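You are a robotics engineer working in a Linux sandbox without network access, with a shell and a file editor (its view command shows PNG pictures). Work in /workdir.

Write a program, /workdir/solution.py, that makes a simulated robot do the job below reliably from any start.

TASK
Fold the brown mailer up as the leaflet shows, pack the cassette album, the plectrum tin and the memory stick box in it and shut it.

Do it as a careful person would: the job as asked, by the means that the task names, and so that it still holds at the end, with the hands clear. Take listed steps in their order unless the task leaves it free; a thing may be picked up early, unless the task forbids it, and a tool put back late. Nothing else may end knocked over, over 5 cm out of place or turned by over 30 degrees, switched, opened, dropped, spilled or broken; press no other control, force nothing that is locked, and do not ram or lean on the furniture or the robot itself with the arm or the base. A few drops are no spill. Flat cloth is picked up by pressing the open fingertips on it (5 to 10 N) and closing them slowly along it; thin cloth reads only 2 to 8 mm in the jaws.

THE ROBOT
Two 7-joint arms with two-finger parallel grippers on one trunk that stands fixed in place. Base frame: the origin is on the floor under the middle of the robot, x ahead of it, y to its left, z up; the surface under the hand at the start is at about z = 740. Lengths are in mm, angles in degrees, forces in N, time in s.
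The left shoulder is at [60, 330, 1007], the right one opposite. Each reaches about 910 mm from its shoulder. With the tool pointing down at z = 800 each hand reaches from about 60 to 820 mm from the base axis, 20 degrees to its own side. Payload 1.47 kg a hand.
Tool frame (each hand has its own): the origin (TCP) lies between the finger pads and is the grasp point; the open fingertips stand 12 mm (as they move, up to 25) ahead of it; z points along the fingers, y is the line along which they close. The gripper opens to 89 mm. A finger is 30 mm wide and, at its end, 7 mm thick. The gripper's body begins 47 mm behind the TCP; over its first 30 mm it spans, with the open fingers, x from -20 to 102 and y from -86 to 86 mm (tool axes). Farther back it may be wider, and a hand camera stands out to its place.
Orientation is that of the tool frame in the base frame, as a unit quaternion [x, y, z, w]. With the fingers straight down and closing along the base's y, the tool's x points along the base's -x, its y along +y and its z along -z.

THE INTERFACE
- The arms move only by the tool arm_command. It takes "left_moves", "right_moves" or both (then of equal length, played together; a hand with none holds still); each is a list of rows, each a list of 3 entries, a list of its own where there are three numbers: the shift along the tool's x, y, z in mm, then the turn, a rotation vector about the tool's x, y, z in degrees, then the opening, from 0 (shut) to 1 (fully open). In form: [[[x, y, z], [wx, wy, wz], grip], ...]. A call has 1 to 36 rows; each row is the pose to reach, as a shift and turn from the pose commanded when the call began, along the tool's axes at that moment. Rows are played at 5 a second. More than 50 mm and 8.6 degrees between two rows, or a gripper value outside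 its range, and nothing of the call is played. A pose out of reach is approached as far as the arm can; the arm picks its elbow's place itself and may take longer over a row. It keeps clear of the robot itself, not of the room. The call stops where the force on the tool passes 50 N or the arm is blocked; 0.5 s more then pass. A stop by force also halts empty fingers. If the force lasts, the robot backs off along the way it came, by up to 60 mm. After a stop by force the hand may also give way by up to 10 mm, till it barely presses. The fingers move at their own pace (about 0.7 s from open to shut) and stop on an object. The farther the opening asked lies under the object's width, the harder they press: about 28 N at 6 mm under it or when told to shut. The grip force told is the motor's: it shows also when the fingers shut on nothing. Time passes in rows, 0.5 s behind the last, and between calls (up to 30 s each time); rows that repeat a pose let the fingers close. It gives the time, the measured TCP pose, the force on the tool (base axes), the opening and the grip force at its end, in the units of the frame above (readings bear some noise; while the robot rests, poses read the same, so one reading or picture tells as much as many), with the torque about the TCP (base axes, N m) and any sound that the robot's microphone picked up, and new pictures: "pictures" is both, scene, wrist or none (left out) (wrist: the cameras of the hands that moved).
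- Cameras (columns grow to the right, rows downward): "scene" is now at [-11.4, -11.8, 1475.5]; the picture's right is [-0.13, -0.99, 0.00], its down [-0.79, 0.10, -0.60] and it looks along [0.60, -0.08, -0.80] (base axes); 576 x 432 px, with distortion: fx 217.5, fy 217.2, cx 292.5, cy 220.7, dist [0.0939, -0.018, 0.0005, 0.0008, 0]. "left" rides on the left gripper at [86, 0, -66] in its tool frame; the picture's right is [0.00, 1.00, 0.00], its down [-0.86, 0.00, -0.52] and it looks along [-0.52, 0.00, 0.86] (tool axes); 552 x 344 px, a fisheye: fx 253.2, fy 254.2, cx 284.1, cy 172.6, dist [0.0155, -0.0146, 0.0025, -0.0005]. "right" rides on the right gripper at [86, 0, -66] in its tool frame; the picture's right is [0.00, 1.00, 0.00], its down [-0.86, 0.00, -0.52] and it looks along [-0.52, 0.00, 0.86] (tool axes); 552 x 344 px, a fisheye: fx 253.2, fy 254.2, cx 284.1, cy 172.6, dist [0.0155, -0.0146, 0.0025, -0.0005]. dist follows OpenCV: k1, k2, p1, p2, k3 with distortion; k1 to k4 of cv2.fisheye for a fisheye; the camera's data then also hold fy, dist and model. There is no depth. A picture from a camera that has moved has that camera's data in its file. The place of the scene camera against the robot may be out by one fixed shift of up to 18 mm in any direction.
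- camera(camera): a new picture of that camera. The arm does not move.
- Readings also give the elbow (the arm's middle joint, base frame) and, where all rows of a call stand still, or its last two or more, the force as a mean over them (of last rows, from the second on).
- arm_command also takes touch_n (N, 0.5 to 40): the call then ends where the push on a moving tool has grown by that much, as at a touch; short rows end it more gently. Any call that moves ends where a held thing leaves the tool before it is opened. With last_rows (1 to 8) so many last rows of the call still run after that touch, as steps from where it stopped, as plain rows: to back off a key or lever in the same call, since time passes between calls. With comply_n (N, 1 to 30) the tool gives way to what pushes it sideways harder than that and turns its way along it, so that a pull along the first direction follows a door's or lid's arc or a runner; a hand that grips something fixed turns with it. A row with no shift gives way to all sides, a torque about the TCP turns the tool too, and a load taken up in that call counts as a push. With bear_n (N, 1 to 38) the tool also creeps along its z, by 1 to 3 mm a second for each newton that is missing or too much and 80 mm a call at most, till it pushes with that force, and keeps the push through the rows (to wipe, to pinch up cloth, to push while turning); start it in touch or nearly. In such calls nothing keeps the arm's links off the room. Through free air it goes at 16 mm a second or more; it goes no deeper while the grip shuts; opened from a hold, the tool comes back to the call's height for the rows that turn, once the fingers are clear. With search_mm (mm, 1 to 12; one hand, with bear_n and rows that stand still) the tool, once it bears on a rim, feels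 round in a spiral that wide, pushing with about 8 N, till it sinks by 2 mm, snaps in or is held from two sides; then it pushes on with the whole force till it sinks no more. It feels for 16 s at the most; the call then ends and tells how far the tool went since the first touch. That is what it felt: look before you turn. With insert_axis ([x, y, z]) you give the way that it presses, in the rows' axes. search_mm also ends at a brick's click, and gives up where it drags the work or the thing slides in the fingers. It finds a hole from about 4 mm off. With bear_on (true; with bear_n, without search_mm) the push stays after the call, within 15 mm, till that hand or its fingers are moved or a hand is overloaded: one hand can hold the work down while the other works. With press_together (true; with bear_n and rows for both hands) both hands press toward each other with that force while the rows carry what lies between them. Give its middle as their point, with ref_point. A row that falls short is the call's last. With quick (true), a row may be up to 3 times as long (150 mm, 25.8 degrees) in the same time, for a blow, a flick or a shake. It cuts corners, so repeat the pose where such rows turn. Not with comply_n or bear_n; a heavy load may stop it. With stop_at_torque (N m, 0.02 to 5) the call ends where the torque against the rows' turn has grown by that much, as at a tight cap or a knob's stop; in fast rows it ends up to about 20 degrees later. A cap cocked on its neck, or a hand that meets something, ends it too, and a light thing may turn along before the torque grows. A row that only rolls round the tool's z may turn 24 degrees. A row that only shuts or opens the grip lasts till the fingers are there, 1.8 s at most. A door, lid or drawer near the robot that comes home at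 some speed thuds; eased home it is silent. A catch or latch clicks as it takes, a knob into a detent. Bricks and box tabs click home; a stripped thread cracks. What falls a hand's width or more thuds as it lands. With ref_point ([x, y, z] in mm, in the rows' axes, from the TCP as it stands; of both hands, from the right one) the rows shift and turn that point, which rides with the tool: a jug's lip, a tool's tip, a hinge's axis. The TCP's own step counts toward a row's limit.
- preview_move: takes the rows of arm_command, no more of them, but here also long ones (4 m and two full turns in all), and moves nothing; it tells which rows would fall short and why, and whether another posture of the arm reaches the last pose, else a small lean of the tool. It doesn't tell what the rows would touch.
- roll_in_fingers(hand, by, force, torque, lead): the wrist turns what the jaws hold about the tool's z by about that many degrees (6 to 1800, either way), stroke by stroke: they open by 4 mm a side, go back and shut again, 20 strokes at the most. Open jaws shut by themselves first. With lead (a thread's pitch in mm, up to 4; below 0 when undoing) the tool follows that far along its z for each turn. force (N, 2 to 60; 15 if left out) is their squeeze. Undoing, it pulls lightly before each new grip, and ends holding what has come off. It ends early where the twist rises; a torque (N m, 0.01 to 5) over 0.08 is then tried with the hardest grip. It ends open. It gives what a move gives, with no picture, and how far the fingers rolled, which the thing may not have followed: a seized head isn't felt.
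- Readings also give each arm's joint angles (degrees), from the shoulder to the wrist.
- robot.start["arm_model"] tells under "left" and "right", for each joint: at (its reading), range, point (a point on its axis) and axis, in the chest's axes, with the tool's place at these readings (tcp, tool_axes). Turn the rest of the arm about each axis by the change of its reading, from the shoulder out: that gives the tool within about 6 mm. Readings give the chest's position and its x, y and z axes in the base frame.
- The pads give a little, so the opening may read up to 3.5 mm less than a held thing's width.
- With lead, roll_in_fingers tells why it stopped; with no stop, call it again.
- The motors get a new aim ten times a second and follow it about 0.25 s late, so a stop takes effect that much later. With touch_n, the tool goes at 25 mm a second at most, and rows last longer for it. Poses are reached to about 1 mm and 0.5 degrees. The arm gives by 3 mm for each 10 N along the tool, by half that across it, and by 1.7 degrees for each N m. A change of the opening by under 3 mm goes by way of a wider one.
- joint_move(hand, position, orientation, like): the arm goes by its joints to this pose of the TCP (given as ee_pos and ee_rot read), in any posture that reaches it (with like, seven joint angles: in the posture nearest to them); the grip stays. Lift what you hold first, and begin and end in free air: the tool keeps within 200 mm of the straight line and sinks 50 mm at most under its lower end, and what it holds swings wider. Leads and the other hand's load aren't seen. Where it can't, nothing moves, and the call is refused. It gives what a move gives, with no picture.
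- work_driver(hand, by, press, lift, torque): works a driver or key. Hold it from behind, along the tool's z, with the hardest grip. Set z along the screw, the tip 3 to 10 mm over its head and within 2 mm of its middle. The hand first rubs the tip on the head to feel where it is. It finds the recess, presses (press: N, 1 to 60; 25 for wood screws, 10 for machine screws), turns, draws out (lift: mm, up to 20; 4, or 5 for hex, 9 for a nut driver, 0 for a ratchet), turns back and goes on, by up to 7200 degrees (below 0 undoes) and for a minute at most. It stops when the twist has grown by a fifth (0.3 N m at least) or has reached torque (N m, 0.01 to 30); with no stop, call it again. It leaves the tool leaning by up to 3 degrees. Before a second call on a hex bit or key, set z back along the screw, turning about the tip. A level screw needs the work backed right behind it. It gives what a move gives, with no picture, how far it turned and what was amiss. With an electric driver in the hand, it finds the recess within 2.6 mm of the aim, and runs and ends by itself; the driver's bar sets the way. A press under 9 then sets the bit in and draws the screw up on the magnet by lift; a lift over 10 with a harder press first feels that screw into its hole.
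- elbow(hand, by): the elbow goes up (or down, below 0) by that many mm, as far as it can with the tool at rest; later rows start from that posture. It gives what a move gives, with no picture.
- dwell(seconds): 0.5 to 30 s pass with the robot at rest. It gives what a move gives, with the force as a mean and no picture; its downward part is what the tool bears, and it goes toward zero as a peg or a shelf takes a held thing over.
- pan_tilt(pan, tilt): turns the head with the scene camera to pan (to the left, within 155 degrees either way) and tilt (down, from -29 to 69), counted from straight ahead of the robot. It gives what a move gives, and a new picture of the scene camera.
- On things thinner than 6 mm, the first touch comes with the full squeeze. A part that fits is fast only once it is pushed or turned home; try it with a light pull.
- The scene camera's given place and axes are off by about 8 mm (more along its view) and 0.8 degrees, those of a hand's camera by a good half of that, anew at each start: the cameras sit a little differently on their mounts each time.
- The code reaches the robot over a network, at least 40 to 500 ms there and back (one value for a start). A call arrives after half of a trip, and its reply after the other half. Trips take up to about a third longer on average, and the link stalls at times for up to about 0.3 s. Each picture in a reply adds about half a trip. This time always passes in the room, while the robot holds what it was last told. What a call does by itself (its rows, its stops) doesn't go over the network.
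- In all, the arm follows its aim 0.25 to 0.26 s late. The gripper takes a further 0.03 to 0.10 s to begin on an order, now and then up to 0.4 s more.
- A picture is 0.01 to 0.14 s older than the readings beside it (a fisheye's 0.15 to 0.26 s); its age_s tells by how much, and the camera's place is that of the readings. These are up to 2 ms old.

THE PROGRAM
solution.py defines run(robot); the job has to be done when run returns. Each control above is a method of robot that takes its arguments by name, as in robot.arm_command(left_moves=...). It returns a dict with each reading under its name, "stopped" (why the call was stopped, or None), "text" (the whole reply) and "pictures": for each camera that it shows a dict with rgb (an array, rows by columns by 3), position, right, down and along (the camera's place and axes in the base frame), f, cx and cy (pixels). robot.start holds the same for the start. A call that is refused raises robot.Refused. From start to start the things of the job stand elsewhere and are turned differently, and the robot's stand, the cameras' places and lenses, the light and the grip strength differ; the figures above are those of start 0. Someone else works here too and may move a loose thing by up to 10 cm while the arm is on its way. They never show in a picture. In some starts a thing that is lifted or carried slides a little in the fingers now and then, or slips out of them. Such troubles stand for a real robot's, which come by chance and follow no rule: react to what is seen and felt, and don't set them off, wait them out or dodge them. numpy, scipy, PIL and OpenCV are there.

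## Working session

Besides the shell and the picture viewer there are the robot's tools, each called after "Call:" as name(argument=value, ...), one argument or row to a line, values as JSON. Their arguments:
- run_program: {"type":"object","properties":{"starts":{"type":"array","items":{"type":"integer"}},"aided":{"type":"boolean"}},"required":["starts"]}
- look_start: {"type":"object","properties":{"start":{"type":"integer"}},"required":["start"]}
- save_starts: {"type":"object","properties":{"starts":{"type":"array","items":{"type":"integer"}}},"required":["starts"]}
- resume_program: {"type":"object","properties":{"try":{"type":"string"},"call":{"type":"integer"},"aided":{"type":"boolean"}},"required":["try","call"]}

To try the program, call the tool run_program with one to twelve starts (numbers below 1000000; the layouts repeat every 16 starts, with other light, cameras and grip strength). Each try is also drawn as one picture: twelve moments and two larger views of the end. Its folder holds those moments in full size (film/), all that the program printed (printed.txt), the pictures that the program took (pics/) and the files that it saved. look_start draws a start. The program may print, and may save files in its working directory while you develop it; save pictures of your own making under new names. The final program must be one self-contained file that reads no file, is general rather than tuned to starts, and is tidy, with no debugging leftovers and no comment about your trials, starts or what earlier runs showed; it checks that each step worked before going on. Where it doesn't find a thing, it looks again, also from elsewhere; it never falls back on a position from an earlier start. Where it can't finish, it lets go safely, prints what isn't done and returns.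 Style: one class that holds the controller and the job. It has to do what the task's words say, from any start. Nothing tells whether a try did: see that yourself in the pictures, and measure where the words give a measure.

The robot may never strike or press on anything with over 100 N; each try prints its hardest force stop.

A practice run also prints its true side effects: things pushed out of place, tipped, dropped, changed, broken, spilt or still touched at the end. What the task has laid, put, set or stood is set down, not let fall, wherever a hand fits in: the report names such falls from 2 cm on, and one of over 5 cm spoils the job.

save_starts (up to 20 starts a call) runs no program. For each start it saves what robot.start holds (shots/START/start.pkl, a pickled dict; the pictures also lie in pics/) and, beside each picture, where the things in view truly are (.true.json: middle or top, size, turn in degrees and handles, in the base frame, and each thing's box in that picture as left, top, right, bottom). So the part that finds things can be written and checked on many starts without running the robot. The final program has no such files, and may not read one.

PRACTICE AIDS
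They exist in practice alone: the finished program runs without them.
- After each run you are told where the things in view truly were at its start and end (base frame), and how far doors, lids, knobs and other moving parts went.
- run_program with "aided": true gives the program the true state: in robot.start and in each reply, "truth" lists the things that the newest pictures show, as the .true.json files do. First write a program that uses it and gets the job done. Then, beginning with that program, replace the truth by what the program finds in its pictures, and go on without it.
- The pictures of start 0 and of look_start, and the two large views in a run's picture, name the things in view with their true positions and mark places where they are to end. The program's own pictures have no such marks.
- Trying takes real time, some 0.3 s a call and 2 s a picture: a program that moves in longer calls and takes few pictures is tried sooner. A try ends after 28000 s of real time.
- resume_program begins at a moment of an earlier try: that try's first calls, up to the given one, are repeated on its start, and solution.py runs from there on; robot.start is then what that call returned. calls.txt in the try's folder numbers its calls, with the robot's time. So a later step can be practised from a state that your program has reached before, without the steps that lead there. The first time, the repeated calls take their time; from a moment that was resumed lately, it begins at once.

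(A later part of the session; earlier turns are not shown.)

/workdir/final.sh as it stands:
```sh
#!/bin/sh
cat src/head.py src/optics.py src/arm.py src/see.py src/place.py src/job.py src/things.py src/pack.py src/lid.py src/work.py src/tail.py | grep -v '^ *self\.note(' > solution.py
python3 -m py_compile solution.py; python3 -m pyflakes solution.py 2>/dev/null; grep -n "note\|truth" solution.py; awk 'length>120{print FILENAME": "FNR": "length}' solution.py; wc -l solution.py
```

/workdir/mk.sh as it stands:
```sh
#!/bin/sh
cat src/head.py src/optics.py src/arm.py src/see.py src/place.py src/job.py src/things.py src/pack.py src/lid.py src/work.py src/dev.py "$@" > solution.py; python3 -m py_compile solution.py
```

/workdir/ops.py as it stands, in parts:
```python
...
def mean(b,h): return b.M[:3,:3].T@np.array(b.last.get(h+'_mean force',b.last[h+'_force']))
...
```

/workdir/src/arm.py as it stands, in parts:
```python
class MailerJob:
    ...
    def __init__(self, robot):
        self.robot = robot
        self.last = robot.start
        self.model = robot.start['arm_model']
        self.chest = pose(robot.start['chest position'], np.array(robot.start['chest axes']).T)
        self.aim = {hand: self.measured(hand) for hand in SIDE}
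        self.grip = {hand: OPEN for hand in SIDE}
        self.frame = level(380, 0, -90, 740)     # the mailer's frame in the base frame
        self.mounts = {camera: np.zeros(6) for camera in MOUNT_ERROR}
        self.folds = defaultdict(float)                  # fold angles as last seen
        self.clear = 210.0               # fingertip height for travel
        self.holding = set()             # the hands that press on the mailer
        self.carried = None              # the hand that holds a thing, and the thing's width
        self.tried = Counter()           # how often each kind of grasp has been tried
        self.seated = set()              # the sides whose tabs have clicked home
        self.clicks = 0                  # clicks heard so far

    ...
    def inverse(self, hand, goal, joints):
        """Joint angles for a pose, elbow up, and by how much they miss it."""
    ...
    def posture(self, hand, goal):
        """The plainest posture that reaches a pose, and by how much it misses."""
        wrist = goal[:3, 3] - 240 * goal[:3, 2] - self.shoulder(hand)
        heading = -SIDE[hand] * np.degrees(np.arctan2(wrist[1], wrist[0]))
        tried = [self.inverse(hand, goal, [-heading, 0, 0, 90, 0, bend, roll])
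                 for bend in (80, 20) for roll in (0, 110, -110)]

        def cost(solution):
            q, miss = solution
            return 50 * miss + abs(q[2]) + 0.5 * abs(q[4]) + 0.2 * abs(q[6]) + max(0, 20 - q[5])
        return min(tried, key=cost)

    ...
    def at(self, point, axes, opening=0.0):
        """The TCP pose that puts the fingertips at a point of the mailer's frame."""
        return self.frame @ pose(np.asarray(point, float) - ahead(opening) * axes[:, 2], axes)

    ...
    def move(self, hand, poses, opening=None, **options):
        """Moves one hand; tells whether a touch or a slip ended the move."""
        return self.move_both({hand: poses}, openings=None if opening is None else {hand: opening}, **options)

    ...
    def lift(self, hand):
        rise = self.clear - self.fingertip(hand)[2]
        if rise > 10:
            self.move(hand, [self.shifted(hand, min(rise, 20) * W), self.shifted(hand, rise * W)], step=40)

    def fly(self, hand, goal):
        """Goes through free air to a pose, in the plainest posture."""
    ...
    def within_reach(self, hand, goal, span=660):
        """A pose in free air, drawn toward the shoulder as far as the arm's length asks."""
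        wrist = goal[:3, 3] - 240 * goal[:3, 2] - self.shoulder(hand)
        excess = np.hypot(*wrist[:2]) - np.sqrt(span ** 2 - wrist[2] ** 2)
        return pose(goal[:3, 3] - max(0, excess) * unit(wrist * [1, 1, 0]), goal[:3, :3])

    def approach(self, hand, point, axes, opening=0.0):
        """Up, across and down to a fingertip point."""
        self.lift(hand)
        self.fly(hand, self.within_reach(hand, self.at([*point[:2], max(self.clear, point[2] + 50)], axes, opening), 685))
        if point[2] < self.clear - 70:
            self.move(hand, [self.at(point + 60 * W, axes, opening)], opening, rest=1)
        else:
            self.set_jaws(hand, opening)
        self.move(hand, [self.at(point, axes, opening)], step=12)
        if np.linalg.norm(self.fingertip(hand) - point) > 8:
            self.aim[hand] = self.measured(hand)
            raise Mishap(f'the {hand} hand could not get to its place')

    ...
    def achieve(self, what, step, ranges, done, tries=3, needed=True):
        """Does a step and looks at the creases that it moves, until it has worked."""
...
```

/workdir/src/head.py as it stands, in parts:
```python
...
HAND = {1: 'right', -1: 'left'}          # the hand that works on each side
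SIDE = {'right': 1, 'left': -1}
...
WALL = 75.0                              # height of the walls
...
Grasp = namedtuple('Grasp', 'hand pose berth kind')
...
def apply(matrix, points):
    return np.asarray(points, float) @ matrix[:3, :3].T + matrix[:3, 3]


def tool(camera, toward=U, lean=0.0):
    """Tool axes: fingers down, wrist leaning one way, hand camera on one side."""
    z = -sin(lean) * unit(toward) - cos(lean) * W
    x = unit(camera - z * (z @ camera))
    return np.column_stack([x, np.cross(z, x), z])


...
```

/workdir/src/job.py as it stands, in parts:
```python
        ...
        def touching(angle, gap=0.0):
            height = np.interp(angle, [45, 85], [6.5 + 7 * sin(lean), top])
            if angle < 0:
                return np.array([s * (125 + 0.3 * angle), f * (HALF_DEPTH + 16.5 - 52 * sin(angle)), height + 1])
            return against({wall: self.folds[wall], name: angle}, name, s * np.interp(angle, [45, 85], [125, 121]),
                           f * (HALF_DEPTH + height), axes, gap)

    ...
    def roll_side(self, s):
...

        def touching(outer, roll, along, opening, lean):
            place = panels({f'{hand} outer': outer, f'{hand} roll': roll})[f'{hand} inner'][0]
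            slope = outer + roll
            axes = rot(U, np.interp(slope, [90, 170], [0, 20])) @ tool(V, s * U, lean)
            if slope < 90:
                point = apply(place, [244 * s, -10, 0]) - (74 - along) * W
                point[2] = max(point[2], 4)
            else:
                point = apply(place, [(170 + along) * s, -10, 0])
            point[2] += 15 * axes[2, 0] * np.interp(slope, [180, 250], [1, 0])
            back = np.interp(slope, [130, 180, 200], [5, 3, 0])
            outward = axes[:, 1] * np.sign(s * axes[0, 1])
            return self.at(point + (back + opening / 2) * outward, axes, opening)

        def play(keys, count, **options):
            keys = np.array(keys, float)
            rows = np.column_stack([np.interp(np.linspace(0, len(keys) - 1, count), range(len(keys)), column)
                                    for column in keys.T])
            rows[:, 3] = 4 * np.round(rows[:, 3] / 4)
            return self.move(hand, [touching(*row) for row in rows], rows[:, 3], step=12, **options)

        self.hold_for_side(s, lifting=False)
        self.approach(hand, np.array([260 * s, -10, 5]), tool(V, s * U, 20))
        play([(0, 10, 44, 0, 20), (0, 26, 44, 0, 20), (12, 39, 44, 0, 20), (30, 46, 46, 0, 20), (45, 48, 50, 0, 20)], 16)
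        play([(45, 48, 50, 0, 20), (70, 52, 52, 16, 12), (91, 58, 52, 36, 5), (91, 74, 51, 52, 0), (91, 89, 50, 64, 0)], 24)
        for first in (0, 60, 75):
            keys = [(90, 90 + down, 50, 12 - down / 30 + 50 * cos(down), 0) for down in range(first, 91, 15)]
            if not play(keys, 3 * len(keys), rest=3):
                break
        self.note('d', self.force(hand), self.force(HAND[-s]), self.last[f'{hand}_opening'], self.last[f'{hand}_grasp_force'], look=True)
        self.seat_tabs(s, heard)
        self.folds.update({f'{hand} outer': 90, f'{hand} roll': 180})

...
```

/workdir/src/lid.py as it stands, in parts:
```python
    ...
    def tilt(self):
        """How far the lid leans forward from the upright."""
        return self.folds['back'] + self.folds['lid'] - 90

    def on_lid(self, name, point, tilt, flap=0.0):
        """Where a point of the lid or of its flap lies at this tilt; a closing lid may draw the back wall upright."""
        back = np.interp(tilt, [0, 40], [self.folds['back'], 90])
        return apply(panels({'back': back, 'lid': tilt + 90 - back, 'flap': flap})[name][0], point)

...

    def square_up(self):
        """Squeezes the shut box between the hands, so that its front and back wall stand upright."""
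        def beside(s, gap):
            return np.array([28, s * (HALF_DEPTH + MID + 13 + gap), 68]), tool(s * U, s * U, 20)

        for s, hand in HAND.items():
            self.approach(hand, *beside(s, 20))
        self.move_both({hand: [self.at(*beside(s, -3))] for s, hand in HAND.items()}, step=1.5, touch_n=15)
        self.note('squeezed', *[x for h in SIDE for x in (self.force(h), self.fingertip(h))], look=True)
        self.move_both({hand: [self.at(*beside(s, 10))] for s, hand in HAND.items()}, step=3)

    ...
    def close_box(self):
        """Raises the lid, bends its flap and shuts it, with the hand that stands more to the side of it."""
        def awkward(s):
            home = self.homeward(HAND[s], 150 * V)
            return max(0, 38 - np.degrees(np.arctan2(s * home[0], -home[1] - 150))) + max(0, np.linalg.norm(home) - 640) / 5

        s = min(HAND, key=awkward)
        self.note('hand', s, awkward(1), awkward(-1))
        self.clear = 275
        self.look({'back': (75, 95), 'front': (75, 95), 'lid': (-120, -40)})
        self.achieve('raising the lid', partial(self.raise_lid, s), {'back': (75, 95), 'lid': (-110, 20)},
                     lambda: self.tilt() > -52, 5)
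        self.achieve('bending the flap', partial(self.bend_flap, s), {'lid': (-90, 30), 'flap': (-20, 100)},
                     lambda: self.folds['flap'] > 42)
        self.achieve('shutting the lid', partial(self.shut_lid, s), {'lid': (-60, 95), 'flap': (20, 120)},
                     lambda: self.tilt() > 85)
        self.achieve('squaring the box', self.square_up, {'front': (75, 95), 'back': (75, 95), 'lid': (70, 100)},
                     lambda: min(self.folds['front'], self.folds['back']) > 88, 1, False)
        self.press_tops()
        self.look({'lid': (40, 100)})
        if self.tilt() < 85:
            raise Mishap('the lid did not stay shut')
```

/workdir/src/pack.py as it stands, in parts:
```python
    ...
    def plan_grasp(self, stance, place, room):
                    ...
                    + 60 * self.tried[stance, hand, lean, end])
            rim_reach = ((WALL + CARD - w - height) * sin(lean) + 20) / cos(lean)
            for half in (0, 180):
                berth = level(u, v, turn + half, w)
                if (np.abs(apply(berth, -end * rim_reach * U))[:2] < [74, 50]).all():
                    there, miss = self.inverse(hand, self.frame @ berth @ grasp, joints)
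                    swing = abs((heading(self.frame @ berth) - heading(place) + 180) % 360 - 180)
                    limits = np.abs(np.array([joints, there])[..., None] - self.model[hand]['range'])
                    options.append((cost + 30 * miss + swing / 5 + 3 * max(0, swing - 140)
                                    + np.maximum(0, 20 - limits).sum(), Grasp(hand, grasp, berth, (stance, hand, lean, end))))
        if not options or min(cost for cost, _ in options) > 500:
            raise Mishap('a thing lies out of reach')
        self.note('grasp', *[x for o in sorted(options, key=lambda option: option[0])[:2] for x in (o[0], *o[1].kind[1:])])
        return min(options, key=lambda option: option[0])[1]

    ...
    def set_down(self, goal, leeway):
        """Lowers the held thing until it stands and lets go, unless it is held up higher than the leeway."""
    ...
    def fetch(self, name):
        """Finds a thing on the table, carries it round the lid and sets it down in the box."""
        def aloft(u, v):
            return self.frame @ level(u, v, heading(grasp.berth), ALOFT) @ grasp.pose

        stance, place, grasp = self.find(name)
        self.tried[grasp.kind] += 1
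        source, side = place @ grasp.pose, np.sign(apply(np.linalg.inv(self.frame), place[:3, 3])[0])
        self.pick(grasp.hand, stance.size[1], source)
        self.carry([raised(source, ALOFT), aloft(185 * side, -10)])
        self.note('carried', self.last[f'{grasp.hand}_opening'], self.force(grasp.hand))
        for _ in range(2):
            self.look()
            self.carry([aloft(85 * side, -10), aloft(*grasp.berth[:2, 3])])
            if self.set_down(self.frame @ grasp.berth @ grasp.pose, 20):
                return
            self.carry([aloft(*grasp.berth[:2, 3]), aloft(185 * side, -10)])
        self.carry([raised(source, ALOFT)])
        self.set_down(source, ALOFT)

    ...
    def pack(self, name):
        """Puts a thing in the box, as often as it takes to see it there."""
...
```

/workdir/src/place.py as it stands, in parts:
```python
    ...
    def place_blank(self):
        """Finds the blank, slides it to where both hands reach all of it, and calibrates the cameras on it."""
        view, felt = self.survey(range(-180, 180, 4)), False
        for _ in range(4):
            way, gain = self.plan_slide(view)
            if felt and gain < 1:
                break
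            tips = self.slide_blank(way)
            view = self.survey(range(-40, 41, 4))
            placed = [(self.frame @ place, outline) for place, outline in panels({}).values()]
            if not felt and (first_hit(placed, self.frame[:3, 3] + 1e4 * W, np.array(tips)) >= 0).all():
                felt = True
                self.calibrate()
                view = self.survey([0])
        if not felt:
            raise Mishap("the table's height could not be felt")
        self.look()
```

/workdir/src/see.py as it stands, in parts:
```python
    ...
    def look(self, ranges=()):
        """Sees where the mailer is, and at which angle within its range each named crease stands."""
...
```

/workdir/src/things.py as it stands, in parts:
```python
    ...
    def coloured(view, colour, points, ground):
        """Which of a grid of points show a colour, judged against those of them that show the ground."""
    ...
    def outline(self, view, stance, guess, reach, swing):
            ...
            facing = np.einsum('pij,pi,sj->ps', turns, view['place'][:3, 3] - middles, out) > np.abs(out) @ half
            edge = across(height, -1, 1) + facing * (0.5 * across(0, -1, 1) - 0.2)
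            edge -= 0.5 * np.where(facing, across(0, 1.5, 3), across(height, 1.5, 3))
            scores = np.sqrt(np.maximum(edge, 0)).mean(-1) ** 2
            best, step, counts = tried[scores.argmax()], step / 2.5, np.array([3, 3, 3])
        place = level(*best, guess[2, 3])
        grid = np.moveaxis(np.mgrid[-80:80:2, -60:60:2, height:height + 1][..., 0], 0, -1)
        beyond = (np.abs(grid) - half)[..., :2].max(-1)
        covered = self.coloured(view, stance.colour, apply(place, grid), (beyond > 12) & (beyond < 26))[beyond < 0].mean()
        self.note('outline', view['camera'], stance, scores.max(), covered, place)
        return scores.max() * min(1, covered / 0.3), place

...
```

View /workdir/v/a.png

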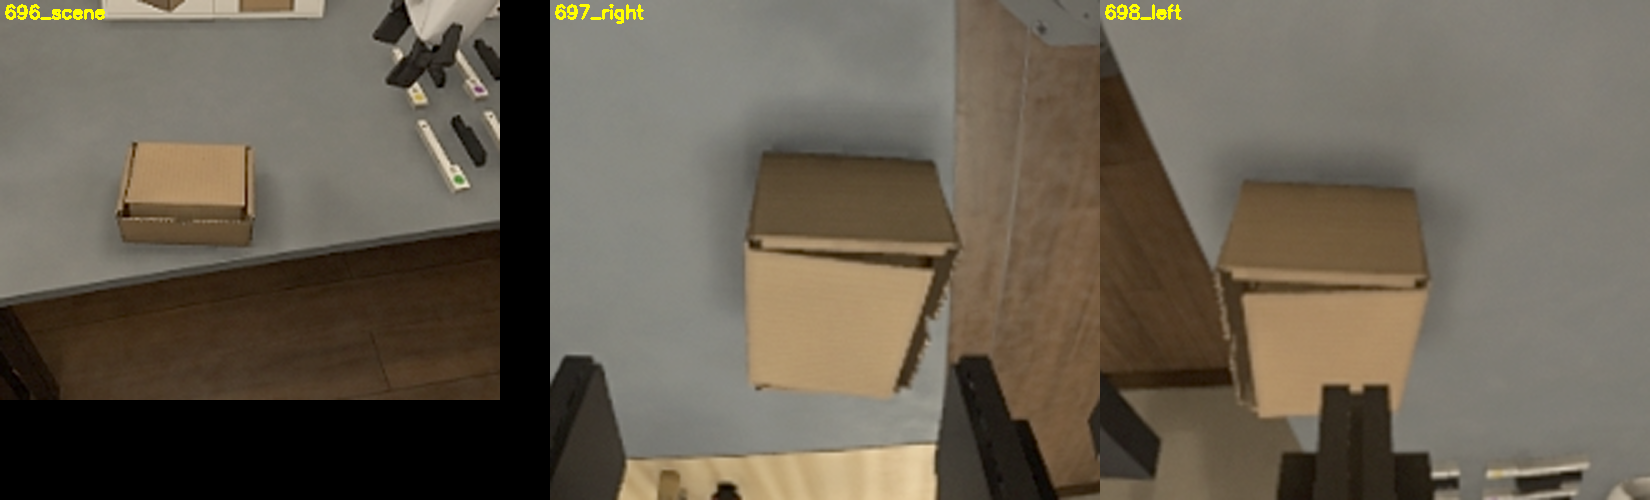

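```bash
cd /workdir; python3 - <<'EOF'
p='src/lid.py'; t=open(p).read()
t=t.replace("""    def square_up(self):
""",'''    def press_lid(self, s):
        """Presses a lid that stands ajar home at its front."""
        hand = HAND[s]
        self.approach(hand, self.on_lid('lid', [0, 222, -10], self.tilt()), tool(-s * U))
        self.move(hand, [self.at([0, -34, WALL], tool(-s * U))], step=1.5, rest=10, touch_n=20)
        self.lift(hand)

    def square_up(self):
''')
t=t.replace("""                     lambda: self.tilt() > 85)
""","""                     lambda: self.tilt() > 70)
        self.achieve('pressing the lid home', partial(self.press_lid, s), {'lid': (60, 100)},
                     lambda: self.tilt() > 86, 2, needed=False)
""")
t=t.replace("> 88, 1, False)","> 88, 1, needed=False)")
t=t.replace("""            return max(0, 38 - np.degrees(np.arctan2(s * home[0], -home[1] - 150))) + max(0, np.linalg.norm(home) - 640) / 5
""","""            bearing = np.degrees(np.arctan2(s * home[0], -home[1] - 150))
            return max(0, 38 - bearing) + max(0, np.linalg.norm(home) - 640) / 5
""")
t=t.replace("""        self.look({'back': (75, 95), 'front': (75, 95), 'lid': (-120, -40)})
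""","""        self.look()
""")
open(p,'w').write(t)
EOF
./final.sh; cat src/place.py src/optics.py
```

```text
solution.py: 387: 122
solution.py: 959: 121
solution.py: 960: 124
solution.py: 1075: 122
solution.py: 1129: 126
1419 solution.py

    # ------------------------------------------------------------- the table

    def footprint(self, view, margin):
        """The cells of the table's map that the mailer covers or hides."""
        eye, cells = view['place'][:3, 3], np.zeros(MAP.shape[:2], np.uint8)
        for place, outline in panels(self.folds).values():
            corners = apply(self.frame @ place, np.c_[outline, [MID] * len(outline)])
            shadow = eye + (corners - eye) * ((self.frame[2, 3] - eye[2]) / (corners[:, 2:] - eye[2]))
            cv2.fillPoly(cells, [np.int32(np.round((shadow[:, :2] - MAP[0, 0])[:, ::-1] / CELL))], 1)
        return cv2.distanceTransform(1 - cells, cv2.DIST_L2, 5) * CELL <= margin

    def bare_table(self, view):
        """Maps of the bare table top and of the mailer on it."""
        shade = np.log(cv2.blur(np.nan_to_num(self.from_above(view, 'rgb')), (2, 2)) + 8)
        mailer = self.footprint(view, 14)
        ring = self.footprint(view, 50) & ~mailer
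        shade -= np.median(shade[ring], axis=0)
        light = shade.mean(-1)
        even = cv2.morphologyEx(light, cv2.MORPH_GRADIENT, np.ones((3, 3))) < 0.16
        like = np.uint8(even & (np.ptp(shade, axis=-1) < 0.3) & ~mailer)
        labels = cv2.connectedComponents(cv2.morphologyEx(like, cv2.MORPH_OPEN, np.ones((2, 2))), connectivity=4)[1]
        parts = [label for label, count in enumerate(np.bincount(labels[ring]))
                 if label and count > 100 and abs(np.median(light[labels == label])) < 0.35]
        return np.isin(labels, parts), mailer

    def surroundings(self, view):
        """Maps of the distance to the nearest other thing and to the table's edge."""
        bare, mailer = self.bare_table(view)
        top = cv2.fillConvexPoly(np.zeros(bare.shape, np.uint8), cv2.convexHull(cv2.findNonZero(np.uint8(bare))), 1)
        before = cv2.dilate(np.uint8((np.cumsum(top, axis=0) == 0) & top.any(0)), np.ones((5, 1))) > 0
        things = cv2.morphologyEx(np.uint8(~(bare | mailer | before)), cv2.MORPH_OPEN, np.ones((5, 5)))
        labels = cv2.connectedComponents(things)[1]
        things = cv2.erode(things * (np.bincount(labels.ravel())[labels] > 70), np.ones((3, 3)))
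        return [cv2.distanceTransform(each, cv2.DIST_L2, 5) * CELL for each in (1 - things, top)]

    def headroom(self, view):
        """A map of the distance to the album, which stands high enough to meet the knuckles."""
        for stance, place in self.spot(view, 'cassette album'):
            offsets = (MAP - place[:2, 3]) @ place[:2, :2]
            return np.linalg.norm(np.maximum(np.abs(offsets) - np.array(stance.size[:2]) / 2, 0), axis=-1)
        return np.full(MAP.shape[:2], np.inf)

    def plan_slide(self, view):
        """A free way for the blank to a place within easy reach that leaves room for the hands."""
        room, support = self.surroundings(view)
        start = np.array([26, 22, 25])
        grid = np.moveaxis(np.indices(2 * start + 1), 0, -1) - start
        places = grid * [10, 10, 3] + [*self.frame[:2, 3], heading(self.frame)]
        middles, turns = places[..., :2] @ [1, 1j] - MAP[0, 0] @ [1, 1j], np.exp(1j * np.radians(places[..., 2]))

        def least(distances, points):
            found = np.full(turns.shape, np.inf)
            for point in np.array(points) @ [1, 1j]:
                cells = np.round((middles + turns * point) / CELL)
                found = np.minimum(found, distances[np.clip(cells.real.astype(int), 0, len(MAP) - 1),
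                                                    np.clip(cells.imag.astype(int), 0, MAP.shape[1] - 1)])
            return found

        around = least(room, np.vstack([rim(outline, 25)[0] for _, outline in panels({}).values()]))
        fingers = least(room, [(s * u, v) for s in HAND for u, v in ((275, -15), (275, 5), (175, 194), (20, -160))])
        knuckles = least(self.headroom(view), [(s * (np.interp(v, *SWEEP) - inset), v) for s in HAND
                                               for v in range(-125, 251, 25) for inset in (0, 30, 60)])
        held = least(support, panels({})['base'][1])
        free = (around >= min(around[tuple(start)] - 1, 10)) & (held >= min(held[tuple(start)] - 5, 20))
        steps = np.where(grid.any(-1), np.inf, 0)
        for count in range(1, 45):
            steps[binary_dilation(steps < count, np.ones((3, 3, 3))) & free & (steps > count)] = count
        cost = (((places - [430, 0, -88]) / [35, 80, 14]) ** 2).sum(-1) + steps / 50
        cost += np.maximum(0, 25 - np.minimum(around, fingers)) ** 2 / 20 + np.maximum(0, 40 - held) ** 2 / 150
        cost += np.maximum(0, 16 - knuckles) ** 2 / 20
        way = [grid.reshape(-1, 3)[cost.argmin()]]
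        while way[-1].any():
            near = (np.abs(grid - way[-1]).max(-1) == 1) & (steps < steps[tuple(way[-1] + start)])
            way.append(min(grid[near], key=np.linalg.norm))
        self.note('place', places[tuple(start)], places[tuple(way[0] + start)], cost.min(), len(way))
        return [places[tuple(each + start)] for each in way[::-1]], cost[tuple(start)] - cost.min()

    def slide_blank(self, way):
        """Presses a hand on each side of the blank, so learns the table's height, and slides it."""
        for s, hand in HAND.items():
            self.approach(hand, np.array([125.0 * s, 0, 30]), tool(V))
            if not self.move(hand, [self.shifted(hand, -60 * W)], step=2, touch_n=3):
                raise Mishap('the fingers did not meet the blank')
        for hand in SIDE:
            self.load(hand, 10 * W)
        self.frame[2, 3] += np.mean([self.fingertip(hand)[2] for hand in SIDE]) - CARD
        self.note('height', self.frame[2, 3], self.fingertip('left'), self.fingertip('right'))
        frames = [level(*each, self.frame[2, 3]) for each in way]
        self.move_both({hand: [frame @ np.linalg.inv(self.frame) @ self.aim[hand] for frame in frames]
                        for hand in SIDE}, step=2, rest=3)
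        self.note('slid', self.force('left'), self.force('right'))
        self.frame = frames[-1]
        tips = [apply(self.frame, self.fingertip(hand)) for hand in SIDE]
        self.move_both({hand: [self.measured(hand), self.shifted(hand, 40 * W)] for hand in SIDE}, step=8)
        return tips

    def calibrate(self):
        """Looks at the flat blank from several sides, and so learns how the cameras sit on their mounts."""
        views = []
        for s, hand in HAND.items():
            self.park(HAND[-s])
            for point, camera in (([50 * s, 70, 210], V), ([20 * s, 90, 250], -s * U)):
                self.lift(hand)
                self.fly(hand, self.within_reach(hand, self.at(point, tool(camera))))
                views.append(self.view(hand))
            self.park(hand)
        views += [self.view(camera) for camera in MOUNT_ERROR]
        self.fit(views, cameras=tuple(MOUNT_ERROR), reaches=(14, 10, 6, 4, 3, 2))

    def survey(self, turns):
        """Takes both hands out of the way and finds the blank in a picture of the whole table."""
        for hand in SIDE:
            self.park(hand, 400)
        view = self.view('scene')
        if self.search(view, turns) < 0.4:
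            raise Mishap('the mailer is not to be seen')
        self.fit([view])
        return view

    def place_blank(self):
        """Finds the blank, slides it to where both hands reach all of it, and calibrates the cameras on it."""
        view, felt = self.survey(range(-180, 180, 4)), False
        for _ in range(4):
            way, gain = self.plan_slide(view)
            if felt and gain < 1:
                break
            tips = self.slide_blank(way)
            view = self.survey(range(-40, 41, 4))
            placed = [(self.frame @ place, outline) for place, outline in panels({}).values()]
            if not felt and (first_hit(placed, self.frame[:3, 3] + 1e4 * W, np.array(tips)) >= 0).all():
                felt = True
                self.calibrate()
                view = self.survey([0])
        if not felt:
            raise Mishap("the table's height could not be felt")
        self.look()

def project(view, points):
    """Pixels at which a camera sees points of the base frame."""
    x, y, z = np.moveaxis((points - view['place'][:3, 3]) @ view['place'][:3, :3], -1, 0)
    k = view['dist']
    if view['model'] == 'fisheye':
        radius = np.hypot(x, y) + 1e-9
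        angle = np.arctan2(radius, z)
        scale = angle * np.polyval([*k[3::-1], 1], angle ** 2) / radius
        x, y = x * scale, y * scale
    else:
        x, y = x / np.maximum(z, 1), y / np.maximum(z, 1)
        square = np.minimum(x * x + y * y, 4)
        scale = np.polyval([k[4], k[1], k[0], 1], square)
        x, y = (x * scale + 2 * k[2] * x * y + k[3] * (square + 2 * x * x),
                y * scale + 2 * k[3] * x * y + k[2] * (square + 2 * y * y))
    return np.stack([view['f'] * x + view['cx'], view['fy'] * y + view['cy']], -1)


def sample(image, pixels):
    """The image's values at a grid of pixels; nan outside the picture."""
    pixels = pixels.astype(np.float32)
    return cv2.remap(image, pixels[..., 0], pixels[..., 1], cv2.INTER_LINEAR, borderValue=(np.nan,) * 3)


def brownness(rgb):
    """About 0 for greys and 1 for the card, in light or shade."""
    return 4 * (rgb[..., 0] - rgb[..., 2]) / (rgb.sum(-1) + 30)


def rim(outline, spacing, inset=0.0):
    """Points along a convex outline, and the outward direction at each."""
    corners, points, normals = np.array(outline, float), [], []
    for start, end in zip(corners, np.roll(corners, -1, 0)):
        length = np.linalg.norm(end - start)
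        normal = np.array([end[1] - start[1], start[0] - end[0]]) / length
        normal *= np.sign(normal @ (start - corners.mean(0)))
        count = max(1, round((length - 2 * inset) / spacing))
        parts = (inset + (np.arange(count) + 0.5) * (length - 2 * inset) / count) / length
        points.append(start + parts[:, None] * (end - start))
        normals.append(np.tile(normal, (count, 1)))
    return np.vstack(points), np.vstack(normals)


def first_hit(placed, eye, points):
    """The index of the first panel on the ray through each point; -1 for none."""
    nearest, found = np.full(len(points), np.inf), np.full(len(points), -1)
    for index, (place, outline) in enumerate(placed):
        origin, rays = (eye - place[:3, 3]) @ place[:3, :3], (points - eye) @ place[:3, :3]
        reach = (MID - origin[2]) / (rays[:, 2] + 1e-9)
        corners = np.array(outline, float)
        sides = np.roll(corners, -1, 0) - corners
        offsets = (origin[:2] + reach[:, None] * rays[:, :2])[:, None] - corners
        turns = sides[:, 0] * offsets[..., 1] - sides[:, 1] * offsets[..., 0]
        hit = ((turns >= 0).all(1) | (turns <= 0).all(1)) & (reach > 0) & (reach < nearest)
        nearest[hit], found[hit] = reach[hit], index
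    return found


def level(x, y, yaw, z):
    return pose([x, y, z], rot(W, yaw))


def raised(matrix, height):
    return pose(matrix[:3, 3] + height * W, matrix[:3, :3])


def heading(matrix):
    return np.degrees(np.arctan2(matrix[1, 0], matrix[0, 0]))
```

```bash
cd /workdir; python3 - <<'EOF'
def sub(p,a,b):
    t=open(p).read(); assert t.count(a)==1,(p,a); open(p,'w').write(t.replace(a,b))
sub('src/arm.py',"""        self.fly(hand, self.within_reach(hand, self.at([*point[:2], max(self.clear, point[2] + 50)], axes, opening), 685))
""","""        above = self.at([*point[:2], max(self.clear, point[2] + 50)], axes, opening)
        self.fly(hand, self.within_reach(hand, above, 685))
""")
sub('src/things.py',"""        covered = self.coloured(view, stance.colour, apply(place, grid), (beyond > 12) & (beyond < 26))[beyond < 0].mean()
""","""        ring = (beyond > 12) & (beyond < 26)
        covered = self.coloured(view, stance.colour, apply(place, grid), ring)[beyond < 0].mean()
""")
sub('src/pack.py',"""                    options.append((cost + 30 * miss + swing / 5 + 3 * max(0, swing - 140)
                                    + np.maximum(0, 20 - limits).sum(), Grasp(hand, grasp, berth, (stance, hand, lean, end))))
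""","""                    strain = 30 * miss + swing / 5 + 3 * max(0, swing - 140) + np.maximum(0, 20 - limits).sum()
                    options.append((cost + strain, Grasp(hand, grasp, berth, (stance, hand, lean, end))))
""")
sub('src/job.py',"""        play([(0, 10, 44, 0, 20), (0, 26, 44, 0, 20), (12, 39, 44, 0, 20), (30, 46, 46, 0, 20), (45, 48, 50, 0, 20)], 16)
        play([(45, 48, 50, 0, 20), (70, 52, 52, 16, 12), (91, 58, 52, 36, 5), (91, 74, 51, 52, 0), (91, 89, 50, 64, 0)], 24)
""","""        halfway = 45, 48, 50, 0, 20
        play([(0, 10, 44, 0, 20), (0, 26, 44, 0, 20), (12, 39, 44, 0, 20), (30, 46, 46, 0, 20), halfway], 16)
        play([halfway, (70, 52, 52, 16, 12), (91, 58, 52, 36, 5), (91, 74, 51, 52, 0), (91, 89, 50, 64, 0)], 24)
""")
sub('src/job.py',"""        def touching(outer, roll, along, opening, lean):
""",'''        def touching(outer, roll, along, opening, lean):
            """The pose in which the inner finger lies so far along the inner wall, at these folds."""
''')
sub('src/job.py',"""        def play(keys, count, **options):
""",'''        def play(keys, count, **options):
            """Moves through so many poses between these sets of arguments for touching."""
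''')
sub('src/pack.py',"""            if self.set_down(self.frame @ grasp.berth @ grasp.pose, 20):
""","""            spare = WALL - stance.berth[3] - stance.size[2]
            if self.set_down(self.frame @ grasp.berth @ grasp.pose, min(20, spare + 8)):
""")
sub('src/arm.py',"""        self.folds = defaultdict(float)                  # fold angles as last seen
""","""        self.folds = defaultdict(float)  # fold angles as last seen
""")
sub('src/arm.py',"""        heading = -SIDE[hand] * np.degrees(np.arctan2(wrist[1], wrist[0]))
        tried = [self.inverse(hand, goal, [-heading, 0, 0, 90, 0, bend, roll])
""","""        bearing = SIDE[hand] * np.degrees(np.arctan2(wrist[1], wrist[0]))
        tried = [self.inverse(hand, goal, [bearing, 0, 0, 90, 0, bend, roll])
""")
EOF
./final.sh; ./mk.sh x14.py; rm -rf old/src_ctx10; cp -r src old/src_ctx10; df -h /workdir | tail -1
```

```text
1425 solution.py
/dev/vda        252G  2.1G   80G   3% /
```

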